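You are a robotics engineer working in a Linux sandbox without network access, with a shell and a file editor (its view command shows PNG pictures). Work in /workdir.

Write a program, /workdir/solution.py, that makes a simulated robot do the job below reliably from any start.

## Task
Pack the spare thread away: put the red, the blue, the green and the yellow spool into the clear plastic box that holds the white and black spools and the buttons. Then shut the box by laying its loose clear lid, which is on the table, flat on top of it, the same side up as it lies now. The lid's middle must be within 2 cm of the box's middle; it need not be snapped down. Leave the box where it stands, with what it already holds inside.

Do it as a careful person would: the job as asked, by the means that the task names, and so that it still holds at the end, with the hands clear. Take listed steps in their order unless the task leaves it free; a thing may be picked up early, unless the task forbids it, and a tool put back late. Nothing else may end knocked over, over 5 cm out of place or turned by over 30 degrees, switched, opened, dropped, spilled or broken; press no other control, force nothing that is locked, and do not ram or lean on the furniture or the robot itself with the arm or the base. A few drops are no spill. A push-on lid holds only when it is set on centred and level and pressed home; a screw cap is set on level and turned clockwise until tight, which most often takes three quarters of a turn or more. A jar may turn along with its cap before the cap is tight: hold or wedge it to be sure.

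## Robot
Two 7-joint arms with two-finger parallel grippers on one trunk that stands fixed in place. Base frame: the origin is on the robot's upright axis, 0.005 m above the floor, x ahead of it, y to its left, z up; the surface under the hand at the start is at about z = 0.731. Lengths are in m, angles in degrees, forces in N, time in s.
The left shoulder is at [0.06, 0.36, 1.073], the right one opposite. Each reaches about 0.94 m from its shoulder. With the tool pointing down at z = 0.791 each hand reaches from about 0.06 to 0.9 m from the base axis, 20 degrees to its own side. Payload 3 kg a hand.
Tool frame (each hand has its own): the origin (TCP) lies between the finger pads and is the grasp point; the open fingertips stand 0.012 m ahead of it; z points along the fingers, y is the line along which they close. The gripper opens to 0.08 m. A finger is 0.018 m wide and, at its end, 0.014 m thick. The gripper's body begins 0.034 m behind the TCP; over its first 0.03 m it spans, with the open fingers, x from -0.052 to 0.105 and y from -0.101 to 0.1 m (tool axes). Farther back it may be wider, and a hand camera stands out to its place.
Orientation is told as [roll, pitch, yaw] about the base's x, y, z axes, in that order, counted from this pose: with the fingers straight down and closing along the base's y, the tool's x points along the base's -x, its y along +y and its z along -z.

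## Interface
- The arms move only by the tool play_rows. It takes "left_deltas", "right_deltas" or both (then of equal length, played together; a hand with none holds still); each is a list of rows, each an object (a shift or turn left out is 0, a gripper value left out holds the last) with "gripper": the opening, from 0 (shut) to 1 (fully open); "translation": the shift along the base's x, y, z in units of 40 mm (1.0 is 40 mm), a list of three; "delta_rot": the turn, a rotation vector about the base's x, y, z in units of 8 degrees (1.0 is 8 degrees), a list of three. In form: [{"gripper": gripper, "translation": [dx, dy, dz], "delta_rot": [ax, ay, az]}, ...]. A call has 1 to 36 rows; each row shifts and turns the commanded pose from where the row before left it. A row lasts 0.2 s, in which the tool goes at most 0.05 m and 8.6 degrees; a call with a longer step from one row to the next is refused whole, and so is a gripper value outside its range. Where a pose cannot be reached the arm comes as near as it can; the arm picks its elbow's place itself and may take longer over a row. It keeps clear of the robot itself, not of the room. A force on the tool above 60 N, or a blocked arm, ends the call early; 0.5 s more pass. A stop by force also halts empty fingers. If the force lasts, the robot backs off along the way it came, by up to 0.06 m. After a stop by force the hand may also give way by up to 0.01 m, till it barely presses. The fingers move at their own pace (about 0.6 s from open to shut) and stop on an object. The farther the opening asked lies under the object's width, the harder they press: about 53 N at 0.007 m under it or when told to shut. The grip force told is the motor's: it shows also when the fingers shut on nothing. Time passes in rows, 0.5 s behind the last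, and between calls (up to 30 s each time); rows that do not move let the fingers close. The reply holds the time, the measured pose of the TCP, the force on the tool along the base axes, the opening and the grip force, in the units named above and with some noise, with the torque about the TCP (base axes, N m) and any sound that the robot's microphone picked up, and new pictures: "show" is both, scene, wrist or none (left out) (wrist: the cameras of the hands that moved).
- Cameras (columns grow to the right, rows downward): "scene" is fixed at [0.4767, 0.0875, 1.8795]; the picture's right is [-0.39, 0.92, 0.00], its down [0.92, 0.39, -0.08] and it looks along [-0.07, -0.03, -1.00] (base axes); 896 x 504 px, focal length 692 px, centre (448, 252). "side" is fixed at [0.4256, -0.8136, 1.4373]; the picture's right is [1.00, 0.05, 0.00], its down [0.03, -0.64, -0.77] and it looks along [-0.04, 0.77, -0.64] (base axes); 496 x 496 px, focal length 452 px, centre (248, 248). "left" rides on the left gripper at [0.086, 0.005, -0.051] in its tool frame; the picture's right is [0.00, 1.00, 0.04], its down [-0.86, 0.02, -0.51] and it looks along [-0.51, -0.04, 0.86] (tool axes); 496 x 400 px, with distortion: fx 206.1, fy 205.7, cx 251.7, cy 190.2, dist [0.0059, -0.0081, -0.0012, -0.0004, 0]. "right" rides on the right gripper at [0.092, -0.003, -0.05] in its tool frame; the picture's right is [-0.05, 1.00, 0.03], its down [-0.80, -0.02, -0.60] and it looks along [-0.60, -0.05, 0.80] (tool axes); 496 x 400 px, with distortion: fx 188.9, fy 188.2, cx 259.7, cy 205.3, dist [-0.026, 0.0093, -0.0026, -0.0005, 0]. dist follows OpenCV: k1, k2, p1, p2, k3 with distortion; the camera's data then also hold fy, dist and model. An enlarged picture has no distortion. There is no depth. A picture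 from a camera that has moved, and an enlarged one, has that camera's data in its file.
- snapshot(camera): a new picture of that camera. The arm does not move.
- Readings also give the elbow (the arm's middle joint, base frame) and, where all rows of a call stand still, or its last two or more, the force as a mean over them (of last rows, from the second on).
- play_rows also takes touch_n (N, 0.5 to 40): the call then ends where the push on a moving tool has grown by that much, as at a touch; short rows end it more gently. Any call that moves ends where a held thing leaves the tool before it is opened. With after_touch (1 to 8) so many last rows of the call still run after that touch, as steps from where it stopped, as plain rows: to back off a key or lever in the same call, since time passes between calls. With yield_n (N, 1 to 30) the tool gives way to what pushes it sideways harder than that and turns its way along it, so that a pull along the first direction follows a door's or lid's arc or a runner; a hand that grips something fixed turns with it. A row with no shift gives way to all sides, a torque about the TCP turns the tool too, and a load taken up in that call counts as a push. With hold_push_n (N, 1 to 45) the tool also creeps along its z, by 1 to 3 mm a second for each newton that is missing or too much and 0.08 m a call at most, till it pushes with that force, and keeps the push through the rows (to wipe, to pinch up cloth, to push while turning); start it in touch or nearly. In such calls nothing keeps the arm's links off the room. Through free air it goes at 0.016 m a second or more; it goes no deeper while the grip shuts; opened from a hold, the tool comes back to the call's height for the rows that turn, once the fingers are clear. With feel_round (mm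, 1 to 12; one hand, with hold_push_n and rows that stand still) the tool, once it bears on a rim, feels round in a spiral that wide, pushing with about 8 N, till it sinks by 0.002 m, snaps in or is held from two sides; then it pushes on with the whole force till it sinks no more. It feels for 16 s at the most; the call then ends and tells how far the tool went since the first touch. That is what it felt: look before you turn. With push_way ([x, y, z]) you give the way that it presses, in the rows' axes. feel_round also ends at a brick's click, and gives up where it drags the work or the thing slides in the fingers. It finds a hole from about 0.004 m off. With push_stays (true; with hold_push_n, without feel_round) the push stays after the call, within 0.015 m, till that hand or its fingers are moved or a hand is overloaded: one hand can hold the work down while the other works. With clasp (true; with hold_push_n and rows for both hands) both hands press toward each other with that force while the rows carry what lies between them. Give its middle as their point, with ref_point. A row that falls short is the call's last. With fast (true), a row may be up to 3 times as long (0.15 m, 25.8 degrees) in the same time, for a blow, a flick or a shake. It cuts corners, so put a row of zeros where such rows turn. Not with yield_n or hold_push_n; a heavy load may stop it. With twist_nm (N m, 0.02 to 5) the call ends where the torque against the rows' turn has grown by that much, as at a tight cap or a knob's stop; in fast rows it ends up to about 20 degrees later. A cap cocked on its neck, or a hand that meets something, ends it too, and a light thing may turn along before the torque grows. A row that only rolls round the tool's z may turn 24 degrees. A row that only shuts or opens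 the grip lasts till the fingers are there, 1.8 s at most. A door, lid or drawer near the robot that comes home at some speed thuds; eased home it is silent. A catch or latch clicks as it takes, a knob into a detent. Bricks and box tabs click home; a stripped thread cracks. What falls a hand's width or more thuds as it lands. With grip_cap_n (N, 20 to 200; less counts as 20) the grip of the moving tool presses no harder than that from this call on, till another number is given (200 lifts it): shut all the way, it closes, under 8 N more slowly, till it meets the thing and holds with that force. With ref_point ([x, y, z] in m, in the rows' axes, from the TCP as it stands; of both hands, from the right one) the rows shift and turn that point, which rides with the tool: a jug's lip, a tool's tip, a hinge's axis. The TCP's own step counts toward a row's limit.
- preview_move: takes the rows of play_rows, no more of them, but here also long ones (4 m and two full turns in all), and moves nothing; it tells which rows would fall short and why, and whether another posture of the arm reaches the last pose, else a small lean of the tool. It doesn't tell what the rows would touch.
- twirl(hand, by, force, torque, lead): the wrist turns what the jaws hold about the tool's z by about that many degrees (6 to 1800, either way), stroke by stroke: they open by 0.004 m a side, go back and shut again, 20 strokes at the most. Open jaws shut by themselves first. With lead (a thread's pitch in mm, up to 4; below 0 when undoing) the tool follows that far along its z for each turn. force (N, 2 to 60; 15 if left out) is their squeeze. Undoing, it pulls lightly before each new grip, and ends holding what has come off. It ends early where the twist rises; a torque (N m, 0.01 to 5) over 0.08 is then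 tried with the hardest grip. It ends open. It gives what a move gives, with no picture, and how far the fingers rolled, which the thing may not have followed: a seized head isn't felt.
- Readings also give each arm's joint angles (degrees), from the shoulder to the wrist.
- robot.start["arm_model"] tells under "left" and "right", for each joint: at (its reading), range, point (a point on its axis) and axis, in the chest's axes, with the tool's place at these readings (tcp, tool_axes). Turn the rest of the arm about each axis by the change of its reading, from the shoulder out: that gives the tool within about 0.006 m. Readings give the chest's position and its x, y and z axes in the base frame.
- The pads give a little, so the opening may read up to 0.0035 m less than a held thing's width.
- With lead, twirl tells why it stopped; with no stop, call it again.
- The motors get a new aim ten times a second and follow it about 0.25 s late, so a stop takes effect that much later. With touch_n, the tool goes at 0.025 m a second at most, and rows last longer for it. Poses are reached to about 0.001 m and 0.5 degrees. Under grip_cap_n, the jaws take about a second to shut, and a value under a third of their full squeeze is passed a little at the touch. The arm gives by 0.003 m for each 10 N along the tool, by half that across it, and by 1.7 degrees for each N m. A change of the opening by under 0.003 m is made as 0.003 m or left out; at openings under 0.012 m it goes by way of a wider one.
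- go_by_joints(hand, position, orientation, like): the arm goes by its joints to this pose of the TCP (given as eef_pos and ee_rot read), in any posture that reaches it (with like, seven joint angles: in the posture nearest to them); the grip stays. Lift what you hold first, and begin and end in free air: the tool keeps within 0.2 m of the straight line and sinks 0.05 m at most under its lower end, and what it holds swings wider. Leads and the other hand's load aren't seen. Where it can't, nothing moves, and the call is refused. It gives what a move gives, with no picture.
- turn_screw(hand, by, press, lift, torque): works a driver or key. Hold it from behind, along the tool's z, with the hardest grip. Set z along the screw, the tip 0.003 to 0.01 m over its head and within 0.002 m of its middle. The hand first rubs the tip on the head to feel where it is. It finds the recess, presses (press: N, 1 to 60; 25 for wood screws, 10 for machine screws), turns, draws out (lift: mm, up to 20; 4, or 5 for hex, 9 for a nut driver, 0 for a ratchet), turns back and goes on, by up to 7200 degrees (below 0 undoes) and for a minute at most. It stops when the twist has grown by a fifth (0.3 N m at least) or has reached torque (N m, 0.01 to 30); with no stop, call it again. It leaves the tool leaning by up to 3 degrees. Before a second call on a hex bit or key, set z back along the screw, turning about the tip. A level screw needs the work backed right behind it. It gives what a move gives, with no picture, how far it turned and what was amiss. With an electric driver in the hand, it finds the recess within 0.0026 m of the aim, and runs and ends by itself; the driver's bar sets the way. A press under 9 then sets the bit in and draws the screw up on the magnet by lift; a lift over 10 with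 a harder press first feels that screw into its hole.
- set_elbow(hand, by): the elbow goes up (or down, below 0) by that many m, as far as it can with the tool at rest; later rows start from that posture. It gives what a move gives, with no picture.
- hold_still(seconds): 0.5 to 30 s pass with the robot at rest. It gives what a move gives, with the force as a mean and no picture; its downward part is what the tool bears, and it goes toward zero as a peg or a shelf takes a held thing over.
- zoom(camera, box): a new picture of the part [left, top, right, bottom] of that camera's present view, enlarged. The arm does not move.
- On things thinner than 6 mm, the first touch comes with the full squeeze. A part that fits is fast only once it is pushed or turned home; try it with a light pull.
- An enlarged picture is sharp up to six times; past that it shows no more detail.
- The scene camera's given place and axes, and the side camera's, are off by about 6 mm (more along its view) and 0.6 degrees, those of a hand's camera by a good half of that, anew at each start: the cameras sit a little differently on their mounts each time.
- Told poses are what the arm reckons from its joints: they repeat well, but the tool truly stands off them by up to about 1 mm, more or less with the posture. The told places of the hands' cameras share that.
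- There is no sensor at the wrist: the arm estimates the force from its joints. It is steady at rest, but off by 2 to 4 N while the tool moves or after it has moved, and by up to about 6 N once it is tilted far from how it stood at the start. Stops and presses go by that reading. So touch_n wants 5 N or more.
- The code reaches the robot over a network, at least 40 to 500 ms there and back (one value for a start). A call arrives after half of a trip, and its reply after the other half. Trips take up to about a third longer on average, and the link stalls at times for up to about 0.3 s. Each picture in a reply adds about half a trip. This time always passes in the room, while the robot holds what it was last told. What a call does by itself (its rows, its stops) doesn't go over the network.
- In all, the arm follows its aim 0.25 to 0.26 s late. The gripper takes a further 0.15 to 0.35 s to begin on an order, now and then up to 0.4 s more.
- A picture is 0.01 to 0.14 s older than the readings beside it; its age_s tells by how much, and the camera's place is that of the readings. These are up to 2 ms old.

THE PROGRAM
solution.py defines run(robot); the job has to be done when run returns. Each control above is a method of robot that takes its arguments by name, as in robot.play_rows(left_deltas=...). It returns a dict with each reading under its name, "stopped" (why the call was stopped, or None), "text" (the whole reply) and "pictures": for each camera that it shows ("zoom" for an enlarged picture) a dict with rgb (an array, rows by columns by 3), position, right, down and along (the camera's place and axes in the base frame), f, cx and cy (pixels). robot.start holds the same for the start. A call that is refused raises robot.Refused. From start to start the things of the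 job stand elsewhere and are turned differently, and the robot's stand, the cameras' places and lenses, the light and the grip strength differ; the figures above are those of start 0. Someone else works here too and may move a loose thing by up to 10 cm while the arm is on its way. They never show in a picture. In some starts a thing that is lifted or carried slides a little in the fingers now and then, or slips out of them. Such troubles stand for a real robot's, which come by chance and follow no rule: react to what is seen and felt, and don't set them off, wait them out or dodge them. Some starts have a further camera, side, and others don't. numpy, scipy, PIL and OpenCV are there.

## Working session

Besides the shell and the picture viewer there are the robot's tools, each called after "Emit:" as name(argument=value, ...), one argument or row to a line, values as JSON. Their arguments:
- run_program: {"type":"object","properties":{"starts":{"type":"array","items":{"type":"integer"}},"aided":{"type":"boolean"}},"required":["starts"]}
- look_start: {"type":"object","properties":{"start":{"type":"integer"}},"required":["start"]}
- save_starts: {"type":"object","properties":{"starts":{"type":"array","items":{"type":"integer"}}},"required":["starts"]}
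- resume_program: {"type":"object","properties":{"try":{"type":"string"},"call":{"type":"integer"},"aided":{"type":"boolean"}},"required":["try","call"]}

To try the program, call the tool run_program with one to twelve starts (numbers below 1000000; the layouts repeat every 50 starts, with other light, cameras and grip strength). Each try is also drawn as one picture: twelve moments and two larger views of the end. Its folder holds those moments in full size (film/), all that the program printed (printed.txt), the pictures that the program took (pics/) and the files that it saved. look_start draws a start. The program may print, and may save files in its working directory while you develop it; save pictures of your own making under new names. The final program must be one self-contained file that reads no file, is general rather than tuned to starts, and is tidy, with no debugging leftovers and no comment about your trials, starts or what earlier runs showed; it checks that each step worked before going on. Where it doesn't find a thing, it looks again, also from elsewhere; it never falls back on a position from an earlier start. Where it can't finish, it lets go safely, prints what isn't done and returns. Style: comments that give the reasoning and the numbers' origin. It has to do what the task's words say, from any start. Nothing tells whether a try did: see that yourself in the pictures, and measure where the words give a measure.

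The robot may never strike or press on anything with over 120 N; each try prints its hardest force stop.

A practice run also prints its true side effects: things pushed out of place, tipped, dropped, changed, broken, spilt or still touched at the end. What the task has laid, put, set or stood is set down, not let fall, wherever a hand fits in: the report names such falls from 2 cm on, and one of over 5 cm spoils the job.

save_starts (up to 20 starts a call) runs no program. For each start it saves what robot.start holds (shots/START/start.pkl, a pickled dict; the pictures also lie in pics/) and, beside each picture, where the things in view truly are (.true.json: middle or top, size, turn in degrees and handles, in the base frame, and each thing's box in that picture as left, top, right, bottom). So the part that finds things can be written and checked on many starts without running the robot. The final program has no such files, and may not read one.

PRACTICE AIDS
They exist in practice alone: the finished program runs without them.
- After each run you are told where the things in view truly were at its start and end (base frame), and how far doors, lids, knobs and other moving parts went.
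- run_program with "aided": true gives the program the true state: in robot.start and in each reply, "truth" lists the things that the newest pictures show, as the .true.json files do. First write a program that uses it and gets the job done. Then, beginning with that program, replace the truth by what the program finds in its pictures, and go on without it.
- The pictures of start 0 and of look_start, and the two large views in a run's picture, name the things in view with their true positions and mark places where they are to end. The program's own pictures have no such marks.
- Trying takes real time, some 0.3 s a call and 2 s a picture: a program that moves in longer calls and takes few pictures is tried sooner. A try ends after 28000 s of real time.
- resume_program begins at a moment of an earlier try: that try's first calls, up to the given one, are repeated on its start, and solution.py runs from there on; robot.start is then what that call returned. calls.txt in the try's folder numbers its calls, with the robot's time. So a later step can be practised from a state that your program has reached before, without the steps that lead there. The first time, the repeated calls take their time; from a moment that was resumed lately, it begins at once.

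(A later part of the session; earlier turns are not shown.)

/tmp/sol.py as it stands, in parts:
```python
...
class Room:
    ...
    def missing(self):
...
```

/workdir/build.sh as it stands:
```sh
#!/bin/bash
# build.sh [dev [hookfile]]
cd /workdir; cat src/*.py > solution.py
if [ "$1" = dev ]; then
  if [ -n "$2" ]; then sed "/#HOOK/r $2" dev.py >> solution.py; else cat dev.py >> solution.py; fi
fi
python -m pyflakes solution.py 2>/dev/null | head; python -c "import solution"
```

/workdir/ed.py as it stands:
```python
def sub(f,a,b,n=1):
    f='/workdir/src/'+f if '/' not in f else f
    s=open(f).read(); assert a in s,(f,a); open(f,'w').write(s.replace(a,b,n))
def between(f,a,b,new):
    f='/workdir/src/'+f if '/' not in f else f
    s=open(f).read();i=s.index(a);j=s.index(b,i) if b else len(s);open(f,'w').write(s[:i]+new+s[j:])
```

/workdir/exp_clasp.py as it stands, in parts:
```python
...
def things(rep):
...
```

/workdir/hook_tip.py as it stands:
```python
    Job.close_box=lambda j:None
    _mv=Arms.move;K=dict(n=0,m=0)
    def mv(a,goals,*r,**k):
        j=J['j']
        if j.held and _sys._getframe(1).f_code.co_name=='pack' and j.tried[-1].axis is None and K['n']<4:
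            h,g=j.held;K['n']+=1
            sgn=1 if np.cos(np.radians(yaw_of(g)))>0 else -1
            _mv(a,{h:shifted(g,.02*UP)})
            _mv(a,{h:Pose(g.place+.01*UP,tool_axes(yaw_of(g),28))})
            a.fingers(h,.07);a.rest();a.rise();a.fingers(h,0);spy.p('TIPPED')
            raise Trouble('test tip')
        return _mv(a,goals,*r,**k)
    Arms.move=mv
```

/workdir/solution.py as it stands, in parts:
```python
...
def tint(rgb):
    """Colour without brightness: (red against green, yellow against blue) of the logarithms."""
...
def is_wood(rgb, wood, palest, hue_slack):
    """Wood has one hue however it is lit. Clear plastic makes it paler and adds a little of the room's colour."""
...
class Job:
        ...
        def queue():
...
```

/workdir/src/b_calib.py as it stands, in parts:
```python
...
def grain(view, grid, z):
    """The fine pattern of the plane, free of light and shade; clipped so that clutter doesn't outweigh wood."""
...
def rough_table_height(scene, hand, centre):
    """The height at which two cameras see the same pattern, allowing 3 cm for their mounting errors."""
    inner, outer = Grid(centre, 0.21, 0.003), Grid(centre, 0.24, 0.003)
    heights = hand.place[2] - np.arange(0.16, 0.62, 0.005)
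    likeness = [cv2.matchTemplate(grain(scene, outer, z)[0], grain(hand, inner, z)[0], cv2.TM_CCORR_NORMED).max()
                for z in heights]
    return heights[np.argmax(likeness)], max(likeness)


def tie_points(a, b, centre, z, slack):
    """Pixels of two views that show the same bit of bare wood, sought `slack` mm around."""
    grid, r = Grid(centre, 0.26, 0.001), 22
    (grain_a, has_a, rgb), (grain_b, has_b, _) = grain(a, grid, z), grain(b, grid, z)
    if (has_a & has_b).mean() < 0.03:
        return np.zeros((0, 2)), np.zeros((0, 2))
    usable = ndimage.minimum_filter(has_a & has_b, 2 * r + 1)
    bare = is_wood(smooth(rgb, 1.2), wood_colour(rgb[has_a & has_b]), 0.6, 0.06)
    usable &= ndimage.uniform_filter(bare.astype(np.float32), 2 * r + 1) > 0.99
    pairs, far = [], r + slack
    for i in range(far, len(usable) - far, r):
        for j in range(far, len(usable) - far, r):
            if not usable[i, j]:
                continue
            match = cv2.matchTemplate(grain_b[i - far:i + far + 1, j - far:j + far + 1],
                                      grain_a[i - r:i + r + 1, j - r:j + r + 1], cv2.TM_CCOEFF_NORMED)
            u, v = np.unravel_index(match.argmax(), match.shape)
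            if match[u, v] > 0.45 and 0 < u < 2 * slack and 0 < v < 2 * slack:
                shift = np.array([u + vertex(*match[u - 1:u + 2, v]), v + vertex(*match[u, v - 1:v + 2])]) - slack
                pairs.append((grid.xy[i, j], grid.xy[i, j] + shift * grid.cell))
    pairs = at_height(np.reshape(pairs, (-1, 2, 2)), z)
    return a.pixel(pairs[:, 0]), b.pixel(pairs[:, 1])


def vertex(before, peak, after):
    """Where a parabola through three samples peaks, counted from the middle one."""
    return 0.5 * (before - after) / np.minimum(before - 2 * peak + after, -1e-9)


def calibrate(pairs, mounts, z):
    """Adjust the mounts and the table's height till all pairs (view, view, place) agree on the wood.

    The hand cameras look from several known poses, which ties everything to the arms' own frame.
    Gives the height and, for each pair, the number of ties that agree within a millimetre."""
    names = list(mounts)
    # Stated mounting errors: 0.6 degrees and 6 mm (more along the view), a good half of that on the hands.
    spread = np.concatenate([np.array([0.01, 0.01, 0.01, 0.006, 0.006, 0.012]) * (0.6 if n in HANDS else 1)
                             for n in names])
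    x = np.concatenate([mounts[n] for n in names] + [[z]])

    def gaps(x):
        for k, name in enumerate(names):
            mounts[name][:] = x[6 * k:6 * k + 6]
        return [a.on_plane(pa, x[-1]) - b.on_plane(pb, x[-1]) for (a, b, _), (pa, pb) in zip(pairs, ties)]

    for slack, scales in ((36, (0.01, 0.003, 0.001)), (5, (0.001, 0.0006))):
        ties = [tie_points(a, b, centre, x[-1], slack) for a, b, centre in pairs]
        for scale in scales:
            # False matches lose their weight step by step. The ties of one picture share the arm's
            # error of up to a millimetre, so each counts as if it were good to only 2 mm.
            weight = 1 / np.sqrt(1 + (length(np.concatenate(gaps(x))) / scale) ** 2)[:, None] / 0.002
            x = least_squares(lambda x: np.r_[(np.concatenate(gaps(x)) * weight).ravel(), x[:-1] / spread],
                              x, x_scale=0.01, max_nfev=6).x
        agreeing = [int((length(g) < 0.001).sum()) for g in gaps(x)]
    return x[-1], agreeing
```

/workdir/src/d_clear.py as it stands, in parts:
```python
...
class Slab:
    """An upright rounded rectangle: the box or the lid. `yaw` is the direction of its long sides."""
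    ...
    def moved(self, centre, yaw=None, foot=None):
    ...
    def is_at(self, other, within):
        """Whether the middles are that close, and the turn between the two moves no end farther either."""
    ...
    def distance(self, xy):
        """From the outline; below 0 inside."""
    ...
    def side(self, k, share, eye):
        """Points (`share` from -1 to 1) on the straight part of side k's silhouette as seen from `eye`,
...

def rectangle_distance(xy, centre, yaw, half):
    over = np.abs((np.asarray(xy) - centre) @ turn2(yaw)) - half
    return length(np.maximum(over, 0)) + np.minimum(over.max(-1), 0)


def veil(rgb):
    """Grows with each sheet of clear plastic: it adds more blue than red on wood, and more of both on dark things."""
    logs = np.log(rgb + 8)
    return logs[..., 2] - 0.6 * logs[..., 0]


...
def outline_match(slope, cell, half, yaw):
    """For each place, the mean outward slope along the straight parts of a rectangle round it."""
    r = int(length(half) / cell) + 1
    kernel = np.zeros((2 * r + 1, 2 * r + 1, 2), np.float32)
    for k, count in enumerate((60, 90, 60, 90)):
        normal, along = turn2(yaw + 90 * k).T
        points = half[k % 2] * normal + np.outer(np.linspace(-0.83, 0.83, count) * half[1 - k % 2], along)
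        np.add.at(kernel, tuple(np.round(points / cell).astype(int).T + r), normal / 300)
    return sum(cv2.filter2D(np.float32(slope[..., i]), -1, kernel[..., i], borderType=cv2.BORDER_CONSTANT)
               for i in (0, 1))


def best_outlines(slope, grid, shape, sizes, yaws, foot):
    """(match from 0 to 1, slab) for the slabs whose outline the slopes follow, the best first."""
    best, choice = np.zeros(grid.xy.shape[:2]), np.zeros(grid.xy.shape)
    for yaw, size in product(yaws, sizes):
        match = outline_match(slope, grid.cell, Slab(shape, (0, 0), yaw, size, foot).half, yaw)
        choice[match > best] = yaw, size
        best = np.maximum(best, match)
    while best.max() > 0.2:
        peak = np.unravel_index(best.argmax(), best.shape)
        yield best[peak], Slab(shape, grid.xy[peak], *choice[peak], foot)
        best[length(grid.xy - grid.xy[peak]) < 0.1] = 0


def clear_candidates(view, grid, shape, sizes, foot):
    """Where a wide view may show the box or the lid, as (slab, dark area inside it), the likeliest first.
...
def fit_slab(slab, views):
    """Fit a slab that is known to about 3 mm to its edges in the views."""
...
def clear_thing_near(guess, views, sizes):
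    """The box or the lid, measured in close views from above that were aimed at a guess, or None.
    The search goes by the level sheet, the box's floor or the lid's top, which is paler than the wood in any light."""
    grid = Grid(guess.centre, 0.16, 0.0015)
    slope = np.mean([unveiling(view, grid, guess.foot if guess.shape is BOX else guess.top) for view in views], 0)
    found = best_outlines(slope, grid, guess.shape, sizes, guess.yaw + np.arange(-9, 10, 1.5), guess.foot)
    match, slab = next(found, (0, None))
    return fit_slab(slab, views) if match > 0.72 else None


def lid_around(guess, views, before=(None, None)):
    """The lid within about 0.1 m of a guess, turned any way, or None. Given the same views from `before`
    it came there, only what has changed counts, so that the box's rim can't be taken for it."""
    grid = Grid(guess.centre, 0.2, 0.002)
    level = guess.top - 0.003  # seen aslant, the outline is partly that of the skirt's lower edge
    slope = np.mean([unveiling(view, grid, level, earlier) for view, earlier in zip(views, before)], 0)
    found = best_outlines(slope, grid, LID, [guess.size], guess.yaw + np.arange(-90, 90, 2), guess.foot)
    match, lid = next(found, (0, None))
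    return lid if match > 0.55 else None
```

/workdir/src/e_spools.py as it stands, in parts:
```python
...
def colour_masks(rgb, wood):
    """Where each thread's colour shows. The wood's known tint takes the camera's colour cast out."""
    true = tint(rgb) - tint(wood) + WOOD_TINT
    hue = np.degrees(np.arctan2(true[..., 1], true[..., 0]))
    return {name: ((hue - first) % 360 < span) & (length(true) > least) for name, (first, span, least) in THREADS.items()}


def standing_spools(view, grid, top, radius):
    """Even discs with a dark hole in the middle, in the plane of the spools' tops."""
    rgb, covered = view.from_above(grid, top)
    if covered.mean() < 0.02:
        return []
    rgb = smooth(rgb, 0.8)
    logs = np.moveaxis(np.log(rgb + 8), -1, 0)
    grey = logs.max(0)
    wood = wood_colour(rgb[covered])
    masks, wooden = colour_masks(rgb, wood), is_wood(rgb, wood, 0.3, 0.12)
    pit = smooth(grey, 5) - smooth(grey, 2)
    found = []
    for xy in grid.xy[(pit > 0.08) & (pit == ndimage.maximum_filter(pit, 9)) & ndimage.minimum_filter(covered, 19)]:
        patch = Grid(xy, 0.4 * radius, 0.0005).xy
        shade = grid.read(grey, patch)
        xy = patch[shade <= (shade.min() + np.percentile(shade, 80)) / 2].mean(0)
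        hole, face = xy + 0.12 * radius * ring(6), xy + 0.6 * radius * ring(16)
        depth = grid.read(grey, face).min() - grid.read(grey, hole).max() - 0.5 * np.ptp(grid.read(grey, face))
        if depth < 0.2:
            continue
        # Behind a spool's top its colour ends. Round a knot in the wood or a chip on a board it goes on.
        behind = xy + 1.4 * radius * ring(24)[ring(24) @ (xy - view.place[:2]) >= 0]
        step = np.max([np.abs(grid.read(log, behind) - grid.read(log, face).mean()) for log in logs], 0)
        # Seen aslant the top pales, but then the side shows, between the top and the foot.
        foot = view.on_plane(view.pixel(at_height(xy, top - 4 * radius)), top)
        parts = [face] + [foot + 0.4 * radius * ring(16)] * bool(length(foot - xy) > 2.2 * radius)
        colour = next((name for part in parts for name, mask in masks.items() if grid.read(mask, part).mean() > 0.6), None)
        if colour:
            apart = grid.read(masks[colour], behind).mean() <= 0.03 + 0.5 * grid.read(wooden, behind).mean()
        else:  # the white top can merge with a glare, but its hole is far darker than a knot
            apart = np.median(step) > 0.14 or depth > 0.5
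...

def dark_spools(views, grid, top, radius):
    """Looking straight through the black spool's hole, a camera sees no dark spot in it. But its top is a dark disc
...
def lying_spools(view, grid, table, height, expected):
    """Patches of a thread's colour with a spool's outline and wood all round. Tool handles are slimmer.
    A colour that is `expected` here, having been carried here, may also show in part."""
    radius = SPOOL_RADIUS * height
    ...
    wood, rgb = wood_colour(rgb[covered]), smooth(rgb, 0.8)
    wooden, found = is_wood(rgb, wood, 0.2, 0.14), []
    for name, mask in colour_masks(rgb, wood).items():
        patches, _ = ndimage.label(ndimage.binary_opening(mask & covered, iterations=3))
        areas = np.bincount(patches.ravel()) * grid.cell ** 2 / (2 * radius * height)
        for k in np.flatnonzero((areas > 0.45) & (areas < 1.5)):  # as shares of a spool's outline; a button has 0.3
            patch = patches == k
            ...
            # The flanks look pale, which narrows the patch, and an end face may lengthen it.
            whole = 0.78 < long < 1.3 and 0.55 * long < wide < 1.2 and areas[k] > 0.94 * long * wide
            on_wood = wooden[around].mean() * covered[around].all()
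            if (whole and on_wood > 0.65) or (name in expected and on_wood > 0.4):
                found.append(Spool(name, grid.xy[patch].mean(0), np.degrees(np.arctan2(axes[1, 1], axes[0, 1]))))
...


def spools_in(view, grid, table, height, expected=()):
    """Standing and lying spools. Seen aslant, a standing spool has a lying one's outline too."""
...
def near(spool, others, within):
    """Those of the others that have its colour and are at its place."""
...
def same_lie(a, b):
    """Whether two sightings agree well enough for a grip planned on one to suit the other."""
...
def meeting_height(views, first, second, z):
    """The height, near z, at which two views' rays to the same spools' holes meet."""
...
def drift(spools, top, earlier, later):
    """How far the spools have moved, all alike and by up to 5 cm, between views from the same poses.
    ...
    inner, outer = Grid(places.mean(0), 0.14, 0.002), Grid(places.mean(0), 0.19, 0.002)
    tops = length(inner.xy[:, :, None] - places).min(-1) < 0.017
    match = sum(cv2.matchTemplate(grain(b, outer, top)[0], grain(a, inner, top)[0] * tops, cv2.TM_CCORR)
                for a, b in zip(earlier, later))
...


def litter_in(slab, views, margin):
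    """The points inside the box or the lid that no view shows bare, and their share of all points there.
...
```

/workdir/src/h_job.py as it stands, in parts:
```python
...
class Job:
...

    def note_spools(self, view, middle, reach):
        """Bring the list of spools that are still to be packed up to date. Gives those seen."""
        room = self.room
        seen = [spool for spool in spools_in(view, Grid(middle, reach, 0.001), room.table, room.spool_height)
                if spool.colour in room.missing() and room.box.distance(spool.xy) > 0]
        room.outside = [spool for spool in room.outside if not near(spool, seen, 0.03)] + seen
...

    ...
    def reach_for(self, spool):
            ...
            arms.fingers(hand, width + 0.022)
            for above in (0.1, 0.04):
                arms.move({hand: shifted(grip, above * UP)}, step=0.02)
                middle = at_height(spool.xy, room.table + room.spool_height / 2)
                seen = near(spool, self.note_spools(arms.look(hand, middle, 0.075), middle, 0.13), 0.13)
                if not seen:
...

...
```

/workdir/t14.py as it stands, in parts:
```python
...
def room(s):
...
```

View /workdir/pics/v.png

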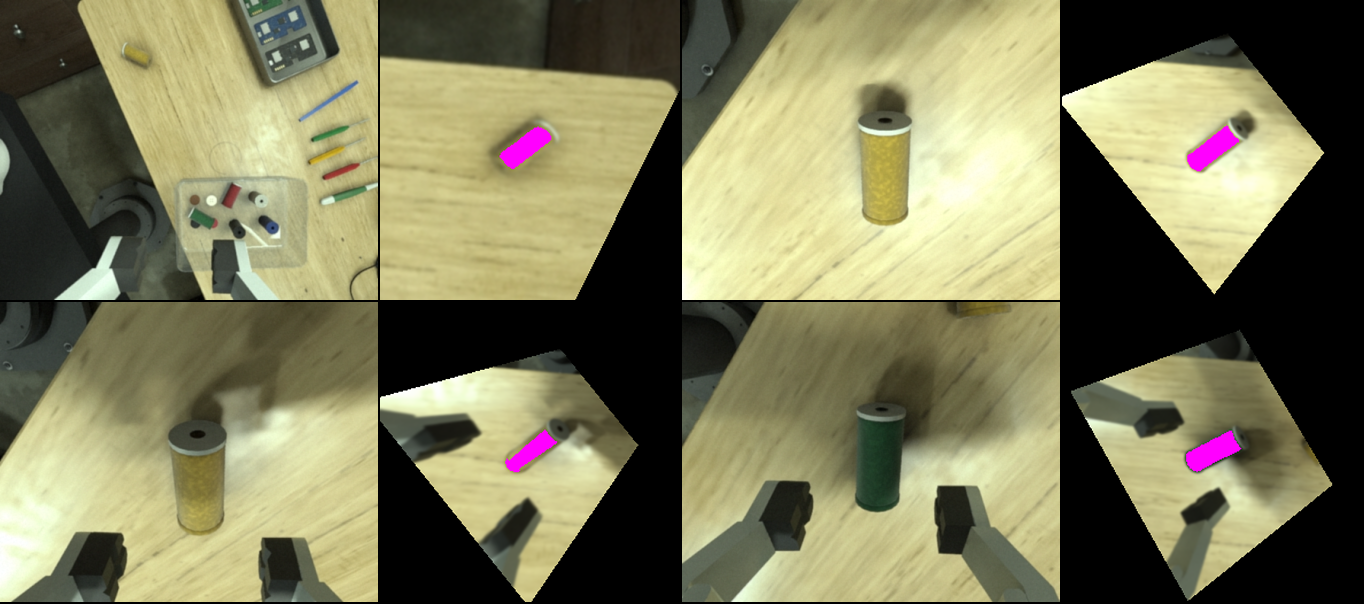

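```bash
cd /workdir && python - <<'E'
from ed import *
sub('e_spools.py','''    A colour that is `expected` here, having been carried here, may also show in part."""''','''    A colour that is `expected` here, having been seen or carried here, may also show in part."""''')
sub('e_spools.py','''        for k in np.flatnonzero((areas > 0.45) & (areas < 1.5)):  # as shares of a spool's outline; a button has 0.3''',
'''        for k in np.flatnonzero((areas > 0.35) & (areas < 1.5)):  # as shares of a spool's outline; a button has 0.3''')
sub('e_spools.py','''and areas[k] > 0.94 * long * wide''','''and areas[k] > max(0.45, 0.94 * long * wide)''')
sub('e_spools.py','''(name in expected and on_wood > 0.4)''','''(name in expected and long > 0.55 and on_wood > 0.4)''')
sub('h_job.py','''    def note_spools(self, view, middle, reach):''','''    def note_spools(self, view, middle, reach, expected=()):''')
sub('h_job.py','''room.table, room.spool_height)
                if spool.colour in room.missing()''','''room.table, room.spool_height, expected)
                if spool.colour in room.missing()''')
sub('h_job.py','''            for above in (0.1, 0.04):
''','''            # At the second look the hand's shadow hides part of a lying spool's outline.
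            for above, expected in ((0.1, []), (0.04, [] if spool.axis is None else [spool.colour])):
''')
sub('h_job.py','''middle, 0.075), middle, 0.13), 0.13)''','''middle, 0.075), middle, 0.13, expected), 0.13)''')
E
./build.sh dev hook_tip.py; cat t31.py
```

```text
from lib import *
from t14 import room
from multiprocessing import Pool
cv2.setNumThreads(1)
O={};exec(''.join(open(f).read() for f in sorted(glob.glob('/workdir/src_bak2/*.py'))),O)
def f(d):
    L,z=ld(d);m,lid=room(int(d.split('start')[1])%50);h=m.box.size*SPOOL_HEIGHT;r=''
    for i,l in enumerate(L):
        if l['tag'] not in('reach_for','next_spool','inspect_box'):continue
        v=l['v'];c=v.on_plane(np.array(v.rgb.shape[1::-1])/2,z);g=Grid(c,.25 if l['cam']=='scene' else .15,.001)
        old=O['standing_spools'](v,g,z+h,h/4);new=spools_in(v,g,z,h)
        for s in old:
            if s.colour and not [n for n in near(s,new,.005) if n.axis is None]: r+=f' lost{i}{s.colour[0]}{s.xy.round(2)}'
        for s in new:
            if s.axis is not None: r+=f' L{i}{s.colour[0]}{s.xy.round(2)}'
    return r and d[9:]+r
print('\n'.join(filter(None,Pool(2).map(f,sorted(glob.glob('runs/01[4-7]*'))))))
n=0
for k,(d,i,cam,v,z,h,s) in enumerate(pickle.load(open('/tmp/false.pkl','rb'))):
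    if near(Spool(*s),spools_in(v,Grid(v.on_plane(np.array(v.rgb.shape[1::-1])/2,z),.3,.001),z,h),.03): print('false',k,end='; ')
for k,(d,i,cam,tag,v,z,t) in enumerate(pickle.load(open('/tmp/lying.pkl','rb'))):
    v.rgb=v.rgb.astype(np.float32)
    if tag!='box_in_place' and not [s for s in spools_in(v,Grid(t['centre'],.13,.001),t['foot_top_z'][0],t['size'][2]) if s.axis is not None and length(s.xy-t['centre'][:2])<.008]: print('missed',k,end='; ')
```

Emit:
run_program(
  starts=[76],
  aided=true,
)

```text
start 76: the program ran to its end; ended at 571 s after 297 calls; force stops 0; side effects: thread spool was let fall 2 cm into its place; picture: runs/025_start76/film.png
truly, at the start (base frame, m): thread spool middle [0.571, 0.144, 0.824], turned 127.0 degrees; clear sewing box middle [0.519, -0.011, 0.838], turned 154.0 degrees; thread spool middle [0.427, 0.165, 0.824], turned -95.0 degrees; thread spool middle [0.5, 0.267, 0.824], turned -75.0 degrees; thread spool middle [0.488, 0.371, 0.824], turned 118.0 degrees; sewing box lid middle [0.419, -0.437, 0.803], turned -95.0 degrees; thread spool middle [0.51, -0.03, 0.828], turned 154.0 degrees; thread spool middle [0.573, 0.004, 0.828], turned 154.0 degrees; coat button middle [0.46, 0.054, 0.804], turned 154.0 degrees; black test lead plug middle [0.724, -0.382, 0.838], turned -95.0 degrees; coat button middle [0.491, 0.038, 0.804], turned 154.0 degrees; coat button middle [0.47, -0.004, 0.804], turned 154.0 degrees; red test lead plug middle [0.721, -0.416, 0.838], turned -95.0 degrees; coat button middle [0.439, 0.011, 0.804], turned 154.0 degrees; cleaning brush middle [0.792, -0.095, 0.807], turned -10.0 degrees; black test lead middle [0.794, -0.284, 0.804]
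truly, at the end (base frame, m): thread spool middle [0.476, 0.023, 0.815], turned 103.0 degrees; clear sewing box middle [0.52, -0.013, 0.838], turned 154.0 degrees; thread spool middle [0.568, -0.051, 0.828], turned -125.0 degrees; thread spool middle [0.471, -0.036, 0.815], turned 129.0 degrees; thread spool middle [0.523, 0.016, 0.815], turned 20.0 degrees; sewing box lid middle [0.419, -0.437, 0.803], turned -95.0 degrees; pen middle [0.159, 0.976, 1.003], turned -5.0 degrees; repair ticket middle [0.013, 0.989, 0.998], turned -5.0 degrees
truly, parts that move: multimeter dial turns from 0 (shut) to 100 (open) degrees: 0 at the start, 0 to 0 on the way, 0 at the end
Looking again: test tip
Looking again: test tip
Looking again: test tip
Looking again: test tip
```

```bash
cd /workdir && timeout 570 python t31.py; echo; awk 'length>120{print FILENAME": "FNR": "length}' src/*.py
```

```text
start15 L18g[ 0.75 -0.04]
start24 L38r[0.71 0.11]
start25 lost27b[0.67 0.44] L30y[0.4  0.45] lost32b[0.67 0.44] lost39b[0.67 0.44]
start26 lost17b[0.76 0.26]
start27 L33g[0.69 0.08]
start65 L51b[0.49 0.08] L52b[0.49 0.08]
start69 lost17b[0.7  0.44] lost24b[0.7  0.44] L35b[0.5  0.29] lost36b[0.7  0.44] L36b[0.5  0.29] L42b[0.5  0.29] L47b[0.5  0.29] lost48b[0.66 0.46] L52b[0.5  0.29] lost53b[0.7  0.44] L53b[0.5  0.29] L55b[0.5  0.29] L56b[0.5  0.29] L58b[0.41 0.1 ] L59b[0.41 0.1 ]
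missed 52; 
src/e_spools.py: 12: 122
src/e_spools.py: 41: 123
src/f_arms.py: 74: 124
src/f_arms.py: 77: 125
src/f_arms.py: 93: 121
src/g_plan.py: 6: 125
src/g_plan.py: 68: 123
src/g_plan.py: 100: 123
src/g_plan.py: 103: 121
src/g_plan.py: 147: 123
src/g_plan.py: 153: 130
src/g_plan.py: 165: 121
src/h_job.py: 49: 138
src/h_job.py: 62: 132
src/h_job.py: 114: 124
src/h_job.py: 290: 121
```

```bash
cd /workdir && cp -r src src_bak3 && cat > src/a_geom.py <<'E'
"""Pack the red, blue, green and yellow spool into the clear box and lay the lid on it.

1. Survey. The cameras' told places are off by more than a spool allows. The grain of the table top, seen by
   all of them, gives their mounting errors and the table's height.
2. Spools. Each is taken by its top, stood on a free spot of the box's floor, and then looked for in the box.
3. Lid. It is wider than a gripper opens and too flat to be pinched, so both hands clasp it between them.
   Where they lack room or reach for that, one hand first slides it along the table.

A step that doesn't show its result raises Trouble. The job then looks at the table anew and goes on from
what it finds. Lengths are in metres, angles in degrees and forces in newtons.
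"""
from collections import namedtuple
from itertools import islice, product
from operator import itemgetter

import cv2
import numpy as np
from scipy import ndimage
from scipy.optimize import least_squares
from scipy.spatial.transform import Rotation

# The robot, from its description.
HANDS = ("left", "right")
OTHER = {"left": "right", "right": "left"}
SIDE = {"left": 1, "right": -1}
SHOULDER = {hand: np.array([0.06, 0.36 * SIDE[hand], 1.073]) for hand in HANDS}
DOWN = np.diag([-1.0, 1.0, -1.0])  # tool axes at roll = pitch = yaw = 0
UP = np.array([0.0, 0.0, 1.0])
CAMERA_ON_TOOL = np.array([0.09, 0.0, -0.05])
OPEN = 0.08  # the gripper's full opening

GRIP_FORCE = 35  # ample for a spool of a few grams, and short of the full squeeze
CLASP_FORCE = 20  # on the lid's edges: well over the 4 N by which the force estimate may be off
TAKING_PLAY = 0.022  # of the fingers round a spool: 11 mm a side, several times the cameras' error
RELEASE_PLAY = 0.010  # less in the box, where room is short and the spool is already centred
WORK_X = 0.52  # the middle of the strip of table that the hands reach, and so where the search is aimed

# The things keep their proportions while their sizes vary, so their measures are shares of their length.
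Shape = namedtuple("Shape", "width height")
BOX = Shape(width=0.682, height=0.341)  # 220 x 150 x 75 mm
LID = Shape(width=0.692, height=0.040)  # 225 x 156 x 9 mm
CORNER = 0.07  # the rounded corners
LID_TO_BOX = 1.022  # the lid's skirt goes round the rim
BOX_LENGTHS = np.linspace(0.196, 0.244, 13)  # 0.22 m, give or take the stated 8 percent and some more
BOX_FLOOR = 0.004  # its thickness
SPOOL_HEIGHT = 0.227  # 50 mm beside a box of 220 mm
SPOOL_RADIUS = 0.25  # of the spool's height
SOMETHING_DARK = 2e-4  # half the area of the black spool's top; the box has more in it and the lid has less

WOOD_TINT = np.array([0.09, 0.33])  # of the pale table top under white light; see tint()
# The three main directions in which the wood's (logarithmic) colour varies, each divided by how much it does.
UNLIKE_GRAIN = np.array([[0.6, -0.78, 0.19], [-0.63, -0.32, 0.71], [0.49, 0.54, 0.68]]) / [[0.007], [0.015], [0.07]]
# Each thread's first hue, span of hues and least strength of tint. Yellow has the wood's hue but is much stronger.
THREADS = {"red": (-30, 82, 0.3), "blue": (215, 85, 0.17), "green": (115, 85, 0.17), "yellow": (58, 47, 0.52)}


# ---------------------------------------------------------------- geometry

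def turn(axis, degrees):
    return Rotation.from_euler(axis, degrees, degrees=True).as_matrix()


def turn2(degrees):
    c, s = np.cos(np.radians(degrees)), np.sin(np.radians(degrees))
    return np.array([[c, -s], [s, c]])


def tool_axes(yaw, pitch=0.0):
    """Fingers down, the camera on the side opposite to `yaw`; a pitch below 0 leans the hand that way."""
    return turn("z", yaw) @ turn("y", pitch) @ DOWN


def at_height(xy, z):
    xy = np.asarray(xy, float)[..., :2]
    return np.concatenate([xy, np.full(xy.shape[:-1] + (1,), z)], -1)


def ring(n):
    a = np.arange(n) * 2 * np.pi / n
    return np.c_[np.cos(a), np.sin(a)]


def length(v):
    return np.linalg.norm(v, axis=-1)


def rectangle_distance(xy, centre, yaw, half):
    over = np.abs((np.asarray(xy) - centre) @ turn2(yaw)) - half
    return length(np.maximum(over, 0)) + np.minimum(over.max(-1), 0)


def vertex(before, peak, after):
    """Where a parabola through three samples peaks, counted from the middle one."""
    return 0.5 * (before - after) / np.minimum(before - 2 * peak + after, -1e-9)


def smooth(image, sigma):
    return cv2.GaussianBlur(image.astype(np.float32), (0, 0), sigma)


class Grid:
    """A level patch of the room as a picture: rows run along x, columns along y."""

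    def __init__(self, centre, half, cell):
        self.cell = cell
        n = np.round(np.broadcast_to(half, 2) / cell).astype(int)
        self.origin = np.asarray(centre, float)[:2] - n * cell
        self.xy = self.origin + cell * np.moveaxis(np.indices(2 * n + 1), 0, -1)

    def read(self, image, xy):
        index = (np.asarray(xy) - self.origin) / self.cell
        return ndimage.map_coordinates(image, np.moveaxis(index, -1, 0), order=1, output=np.float32)


class View:
    """An undistorted picture. `mount` is the camera's mounting error (turn, shift), which all
    pictures of that camera share and which the calibration changes in place."""

    def __init__(self, picture, mount):
        self.rgb = picture["rgb"].astype(np.float32)
        self.focal, self.centre = picture["f"], np.array([picture["cx"], picture["cy"]]) - 0.5
        self.told_axes = np.array([picture["right"], picture["down"], picture["along"]]).T
        self.told_place = np.array(picture["position"])
        self.mount = mount

    @property
    def axes(self):
        return self.told_axes @ cv2.Rodrigues(self.mount[:3])[0]

    @property
    def place(self):
        return self.told_place + self.told_axes @ self.mount[3:]

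    def pixel(self, points):
        q = (points - self.place) @ self.axes
        return q[..., :2] / np.maximum(q[..., 2:], 1e-3) * self.focal + self.centre

    def on_plane(self, pixels, z):
        ray = at_height((pixels - self.centre) / self.focal, 1.0) @ self.axes.T
        return self.place[:2] + ray[..., :2] * (z - self.place[2]) / ray[..., 2:]

    def shows(self, pixels):
        return np.all((pixels >= 1) & (pixels <= np.array(self.rgb.shape[1::-1]) - 2), -1)

    def from_above(self, grid, z):
        """The picture laid on the plane at height z, and the mask of what it covers."""
        pixels = self.pixel(at_height(grid.xy, z)).astype(np.float32)
        blur = 0.4 * grid.cell * self.focal / (self.place[2] - z)  # against aliasing
        rgb = cv2.GaussianBlur(self.rgb, (0, 0), blur) if blur > 0.5 else self.rgb
        return cv2.remap(rgb, pixels, None, cv2.INTER_LINEAR, borderMode=cv2.BORDER_REPLICATE), self.shows(pixels)

E
grep -n SIGNS src/*.py; python - <<'E'
from ed import *
# calibration
between('b_calib.py','def vertex(','def calibrate(','')
sub('b_calib.py','''    heights = hand.place[2] - np.arange(0.16, 0.62, 0.005)
''','''    heights = hand.place[2] - np.arange(0.16, 0.62, 0.005)  # from just under the fingers to a low table
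''')
sub('b_calib.py','''    grid, r = Grid(centre, 0.26, 0.001), 22
''','''    grid, r = Grid(centre, 0.26, 0.001), 22  # a patch of 45 mm holds several lines of the grain
''')
sub('b_calib.py','''            if match[u, v] > 0.45 and 0 < u < 2 * slack and 0 < v < 2 * slack:
''','''            if match[u, v] > 0.45 and 0 < u < 2 * slack and 0 < v < 2 * slack:  # a true peak, and beyond chance
''')
sub('b_calib.py','''    for slack, scales in ((36,''','''    # At the scene camera's distance those errors come to about 12 mm, and the first search allows thrice that.
    for slack, scales in ((36,''')
# clear things
between('d_clear.py','def rectangle_distance(','def veil(','')
sub('d_clear.py','''    for k, count in enumerate((60, 90, 60, 90)):
''','''    for k, count in enumerate((60, 90, 60, 90)):  # 300 points, shared out by the sides' lengths
''')
sub('d_clear.py','''        best[length(grid.xy - grid.xy[peak]) < 0.1] = 0
''','''        best[length(grid.xy - grid.xy[peak]) < 0.1] = 0  # a nearer one would overlap this one
''')
sub('d_clear.py','''    return fit_slab(slab, views) if match > 0.72 else None
''','''    return fit_slab(slab, views) if match > 0.72 else None  # about three sides of the four
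''')
sub('d_clear.py','''    return lid if match > 0.55 else None
''','''    return lid if match > 0.55 else None  # over half the outline: fingers or the box may hide the rest
''')
# spools
sub('e_spools.py','''    return {name: ((hue - first) % 360 < span) & (length(true) > least) for name, (first, span, least) in THREADS.items()}''',
'''    return {name: ((hue - first) % 360 < span) & (length(true) > least)
            for name, (first, span, least) in THREADS.items()}''')
sub('e_spools.py','''        colour = next((name for part in parts for name, mask in masks.items() if grid.read(mask, part).mean() > 0.6), None)''',
'''        colour = next((name for part in parts for name in masks if grid.read(masks[name], part).mean() > 0.6), None)''')
sub('e_spools.py','''    pit = smooth(grey, 5) - smooth(grey, 2)
''','''    pit = smooth(grey, 5) - smooth(grey, 2)  # answers to dark spots about 7 mm across, like the hole
''')
sub('e_spools.py','''        if depth < 0.2:
''','''        if depth < 0.2:  # a fifth darker than an even face; the wood's lines are fainter, and run on into the face
''')
sub('e_spools.py','''    wooden, found = is_wood(rgb, wood, 0.2, 0.14), []
''','''    wooden, found = is_wood(rgb, wood, 0.2, 0.14), []
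    covered = ndimage.binary_erosion(covered)  # what the grid's border cuts off has no known outline either
''')
sub('e_spools.py','''    tops = length(inner.xy[:, :, None] - places).min(-1) < 0.017
''','''    tops = length(inner.xy[:, :, None] - places).min(-1) < 0.017  # a top with a margin that takes in its edge
''')
E
cat > src/f_arms.py <<'E'

# -------------------------------------------------------------------- arms

Pose = namedtuple("Pose", "place axes")


class Trouble(Exception):
    """A step didn't work. The job looks again and makes a new attempt."""


def shifted(pose, by):
    return Pose(pose.place + by, pose.axes)


def at_level(pose, z):
    return Pose(at_height(pose.place, z), pose.axes)


def yaw_of(pose):
    return np.degrees(np.arctan2(-pose.axes[0, 1], pose.axes[1, 1]))


def camera_at(place, axes):
    return Pose(place - axes @ CAMERA_ON_TOOL, axes)


def viewing_pose(target, height, yaw, pitch):
    """The hand's pose that aims its camera at a target from `height` above.
    The fingers leave its view free round a line 18 degrees in from the tool's z."""
    back = turn("z", yaw) @ [-height * np.tan(np.radians(18 - pitch)), 0, height]
    return camera_at(target + back, tool_axes(yaw, pitch))


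def posture(hand, pose):
    """The distance from shoulder to wrist and the last joint's angle that a pose takes.
    By the arm model the wrist is 0.207 m behind the TCP and 0.088 m beside the tool's axis."""
    x, y, z = (pose.place - SHOULDER[hand]) @ pose.axes
    roll = (SIDE[hand] * np.degrees(np.arctan2(-y, -x)) + 225) % 360 - 225
    return np.hypot(z - 0.207, np.hypot(x, y) - 0.088), roll


def strain(hand, pose):
    """How far a pose is out of easy reach, in metres; a degree counts as a millimetre. By the arm model the
    wrist gets 0.21 to 0.72 m from the shoulder, and the last joint turns 164 degrees either side of -45.
    The hand also has to pass the other shoulder; each of the two takes about 0.13 m."""
    stretch, roll = posture(hand, pose)
    crowding = 0.26 - length((pose.place - SHOULDER[OTHER[hand]])[:2])
    return max(0, 0.23 - stretch, stretch - 0.69, crowding) + max(0, abs(roll + 45) - 140) / 1000


def awkwardness(hand, pose):
    """From 0 in the middle of the arm's range to about 1 at its ends."""
    stretch, roll = posture(hand, pose)
    return ((stretch - 0.47) / 0.23) ** 2 + ((roll + 45) / 140) ** 2


class Arms:
    """Moves and pictures. Rows count from the commanded pose, so that pose is kept here as `aim`."""

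    def __init__(self, robot):
        self.robot, self.state = robot, robot.start
        self.aim = {hand: self.pose(hand) for hand in HANDS}
        self.first_pose = dict(self.aim)
        self.mounts = {camera: np.zeros(6) for camera in ("scene",) + HANDS}
        self.free_air = 0.0  # the level above which the hands meet nothing; set once the table is known
        self.unreached = []  # (hand, pose) that the robot couldn't take

    def pose(self, hand):
        return Pose(np.array(self.state[hand + "_eef_pos"]), turn("xyz", self.state[hand + "_ee_rot"]) @ DOWN)

    def force(self, hand):
        return np.array(self.state[hand + "_force"])

    def gap(self, hand):
        return self.state[hand + "_finger_gap"]

    def rest(self):
        self.state = self.robot.hold_still(seconds=0.5)

    def fingers(self, hand, opening):
        self.state = self.robot.play_rows(**{hand + "_deltas": [{"gripper": float(min(1, opening / OPEN))}]},
                                          grip_cap_n=GRIP_FORCE)

    def play(self, goals, step, angle, **options):
        """Go straight to the goals by at most `step` metres and `angle` degrees a row. Tells whether it got there."""
        ways = {hand: (goal.place - self.aim[hand].place,
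                       Rotation.from_matrix(goal.axes @ self.aim[hand].axes.T).as_rotvec(degrees=True))
                for hand, goal in goals.items()}
        count = 1 + int(max(max(length(shift) / step, length(spin) / angle) for shift, spin in ways.values()))
        # Rows are in units of 40 mm and 8 degrees, and a call takes 36 of them.
        row = {hand: {"translation": (shift / count / 0.04).tolist(), "delta_rot": (spin / count / 8).tolist()}
               for hand, (shift, spin) in ways.items()}
        for done in range(0, count, 36):
            rows = {hand + "_deltas": [row[hand]] * min(36, count - done) for hand in goals}
            self.state = self.robot.play_rows(**rows, **options)
            short = [(hand, goal) for hand, goal in goals.items() if f"{hand} hand out of reach" in self.state["text"]]
            self.unreached += short
            if self.state["stopped"] or short:
                self.aim.update({hand: self.pose(hand) for hand in goals})
                if short:
                    raise Trouble("a pose was out of reach")
                return False
        self.aim.update(goals)
        return True

    def move(self, goals, step=0.03, angle=7, **options):
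        if not self.play(goals, step, angle, **options):
            raise Trouble(f"a move was stopped: {self.state['stopped']}")

    def lower(self, goals):
        """Go down among things. No touch is expected, so twice the force estimate's worst error ends the step."""
        self.move(goals, step=0.004, touch_n=12)

    def feel(self, hand, goal, step=0.001):
        """Creep down to the goal or to a touch, and tell how far over the goal it ended. 6 N is just over the force
        estimate's error, so a stop that comes far too early may be noise, and it goes on once more."""
        for _ in range(2):
            if self.play({hand: goal}, step, 2, touch_n=6) or self.pose(hand).place[2] < goal.place[2] + 0.007:
                break
        return self.pose(hand).place[2] - goal.place[2]

    def rise(self):
        """Both hands go up together: when they have held the lid, one forearm may be over the other hand."""
        low = {hand: at_level(pose, self.free_air) for hand, pose in self.aim.items()
               if pose.place[2] < self.free_air - 0.01}
        if low:
            self.move(low)

    def fly(self, hand, goal):
        """Up, across and down. Going by joints puts the elbow up again, from where long rows let it drift."""
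        if length(goal.place - self.aim[hand].place) < 0.001 and np.allclose(goal.axes, self.aim[hand].axes):
            return
        self.rise()
        above = at_level(goal, max(goal.place[2], self.free_air))
        x, y, _ = above.place - SHOULDER[hand]
        elbow_up = [-SIDE[hand] * np.degrees(np.arctan2(y, x)), 10, 0, 130, 0, 45, posture(hand, above)[1]]
        try:
            self.state = self.robot.go_by_joints(
                hand=hand, position=above.place.tolist(), like=[float(angle) for angle in elbow_up],
                orientation=Rotation.from_matrix(above.axes @ DOWN).as_euler("xyz", degrees=True).tolist())
        except self.robot.Refused as refusal:
            self.unreached.append((hand, goal))
            raise Trouble(f"the {hand} arm can't get there ({refusal})") from None
        self.aim[hand] = self.pose(hand) if self.state["stopped"] else above
        if self.state["stopped"]:
            raise Trouble(f"a move was stopped: {self.state['stopped']}")
        if above.place[2] > goal.place[2]:
            self.move({hand: goal})

    def park(self, *hands):
        """Beside the trunk: out of the scene camera's way and the other arm's."""
        parked = {hand: Pose(np.array([0.22, SIDE[hand] * 0.68, 1.15]), DOWN) for hand in HANDS}
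        for hand in hands:
            try:
                self.fly(hand, parked[hand])
            except Trouble:  # the other arm may have to make way first
                self.fly(OTHER[hand], parked[OTHER[hand]])
                self.fly(hand, parked[hand])

    def look(self, camera, centre=None, radius=None):
        """A new picture, enlarged round a level circle if one is given. Zoom's pictures have no distortion."""
        first = self.robot.start["pictures"][camera]
        size = np.array(first["rgb"].shape[1::-1])
        box = np.r_[0, 0, size]
        if camera in HANDS:
            self.rest()  # a picture is a little older than the pose told with it
        if centre is not None:
            circle = centre + at_height(radius * ring(16), 0.0)
            if camera in HANDS:  # the camera's data are those of the first picture, so carry the circle back there
                now, then = self.pose(camera), self.first_pose[camera]
                circle = (circle - now.place) @ now.axes @ then.axes.T + then.place
            pixels = View(first, self.mounts[camera]).pixel(circle)
            box = np.r_[np.clip(pixels.min(0), 0, size - 40), np.clip(pixels.max(0), 40, size)]
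        return View(self.robot.zoom(camera=camera, box=[int(v) for v in box])["pictures"]["zoom"], self.mounts[camera])

E
cat > src/g_plan.py <<'E'

# ---------------------------------------------------------------- planning
# Choices are weighed in metres of room or reach. Comfort gets a weight of a millimetre or two, to settle ties.

# The underside of the gripper's body and of its camera, in the tool frame, from the robot's description.
BODY_POINTS = np.array(
    [(x, y, -0.034) for x in np.linspace(-0.05, 0.05, 5) for y in np.linspace(-0.1, 0.1, 11)]
    + [(x, y, z) for x, z in ((0.08, -0.034), (0.105, -0.034), (0.125, -0.06)) for y in (-0.03, 0, 0.03)])


def finger_points(opening):
    """The fingers' outline in the tool frame: 14 mm thick at the tips and twice that at the body."""
    return np.array([(x, side * (opening / 2 + share * thick), z)
                     for z, thick in ((0.012, 0.014), (-0.007, 0.019), (-0.034, 0.028))
                     for x in (-0.01, 0.01) for side in (-1, 1) for share in (0, 0.5, 1)])


def edge_pose(lid, k, out, lean=2):
    """Both open fingertips `out` from side k of the lid and level with its foot, with the camera outward.
    Leaning out a little, the fingers meet the lid low down, with their very tips."""
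    direction = lid.yaw + 90 * k
    axes = tool_axes(direction + 180, -lean)
    contact = at_height(lid.centre + turn2(direction)[:, 0] * (lid.half[k % 2] + out), lid.foot)
    return Pose(contact - axes @ [-0.009, 0, 0.012], axes)  # a fingertip's edge, in the tool frame


def clasp_poses(lid, out=0.014):
    """The hands at the lid's short sides. They come down 14 mm out, which a look beforehand makes sure is enough."""
    return {"left": edge_pose(lid, 0, out), "right": edge_pose(lid, 2, out)}


class Room:
    """What is known of the table and the things on it, and where the hands fit among them."""

    def __init__(self, unreached):
        self.unreached = unreached
        self.table = self.box = self.spool_height = None
        self.inside, self.outside = [], []  # spools
        self.litter = np.zeros((0, 2))  # points of the box's floor that aren't bare

    def missing(self):
        return [colour for colour in THREADS if not any(spool.colour == colour for spool in self.inside)]

    def strain(self, hand, pose):
        """The arm model leaves out the robot's own bulk, so poses like those that it couldn't take count as well."""
        alike = [other for other_hand, other in self.unreached if other_hand == hand
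                 and length((other.place - pose.place)[:2]) < 0.035 and np.allclose(other.axes, pose.axes, atol=0.35)]
        return strain(hand, pose) + 0.03 * len(alike)

    def from_spool(self, spool, xy):
        radius = SPOOL_RADIUS * self.spool_height
        if spool.axis is None:
            return length(xy - spool.xy) - radius
        return rectangle_distance(xy, spool.xy, spool.axis, [self.spool_height / 2, radius])

    def clearance(self, pose, opening, spools=()):
        """The hand's distance from box, spools and table. Heights are the better known, so they count threefold."""
        points = np.r_[BODY_POINTS, finger_points(opening)] @ pose.axes.T + pose.place
        xy, z = points[:, :2], points[:, 2]
        gaps = [np.maximum(self.box.distance(xy), 3 * (z - self.box.top)), 3 * (z[:len(BODY_POINTS)] - self.table)]
        gaps += [np.maximum(self.from_spool(spool, xy), 3 * (z - self.table - self.spool_height)) for spool in spools]
        return min(gap.min() for gap in gaps)

    def grips(self, spool):
        """The ways to take a spool, as (pose, width). The gripper's body, 34 mm behind the TCP, doesn't fit into
        the box, so a spool is taken high up: then it reaches the floor before the body reaches the rim."""
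        radius = SPOOL_RADIUS * self.spool_height
        if spool.axis is None:
            levels = np.maximum(self.box.top - np.array([0.035, 0.030]), self.table + self.spool_height - 0.012)
            return [(Pose(at_height(spool.xy, z), tool_axes(yaw)), 2 * radius)
                    for z in levels for yaw in range(0, 360, 5)]
        # One that has fallen over is taken by its sides or its ends, with the tips 6 mm past its axis.
        turns = [(tool_axes(spool.axis + 90 * k, pitch), k % 2) for k in range(4) for pitch in (0, 20, 35)]
        return [(Pose(at_height(spool.xy, self.table + radius) - 0.006 * axes[:, 2], axes),
                 self.spool_height if by_ends else 2 * radius) for axes, by_ends in turns]

    def best_grip(self, spool):
        """(hand, pose, width): room counts first, up to 12 mm; then an upright, deep and narrow grip in easy reach."""
        others = [other for other in self.outside if other.colour != spool.colour]
        # Any spot in the box has to be in that hand's reach too, so its middle should be 7 cm short of the limit.
        beyond = {hand: max(posture(hand, Pose(at_height(self.box.centre, self.box.top), DOWN))[0] - 0.62, 0)
                  for hand in HANDS}

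        def merit(hand, pose, width):
            room = min(self.clearance(pose, width + TAKING_PLAY, others), 0.012)
            return (room - self.strain(hand, pose) - beyond[hand] - 0.002 * awkwardness(hand, pose)
                    - 0.02 * pose.axes[2, 2] - 0.2 * pose.place[2] - 0.05 * width)

        return max(((hand, *grip) for hand in HANDS for grip in self.grips(spool)), key=lambda choice: merit(*choice))

    def best_spot(self, hand, grip, radius, opening):
        """The pose that sets a held spool down in the box with the most room round it and the opening fingers."""
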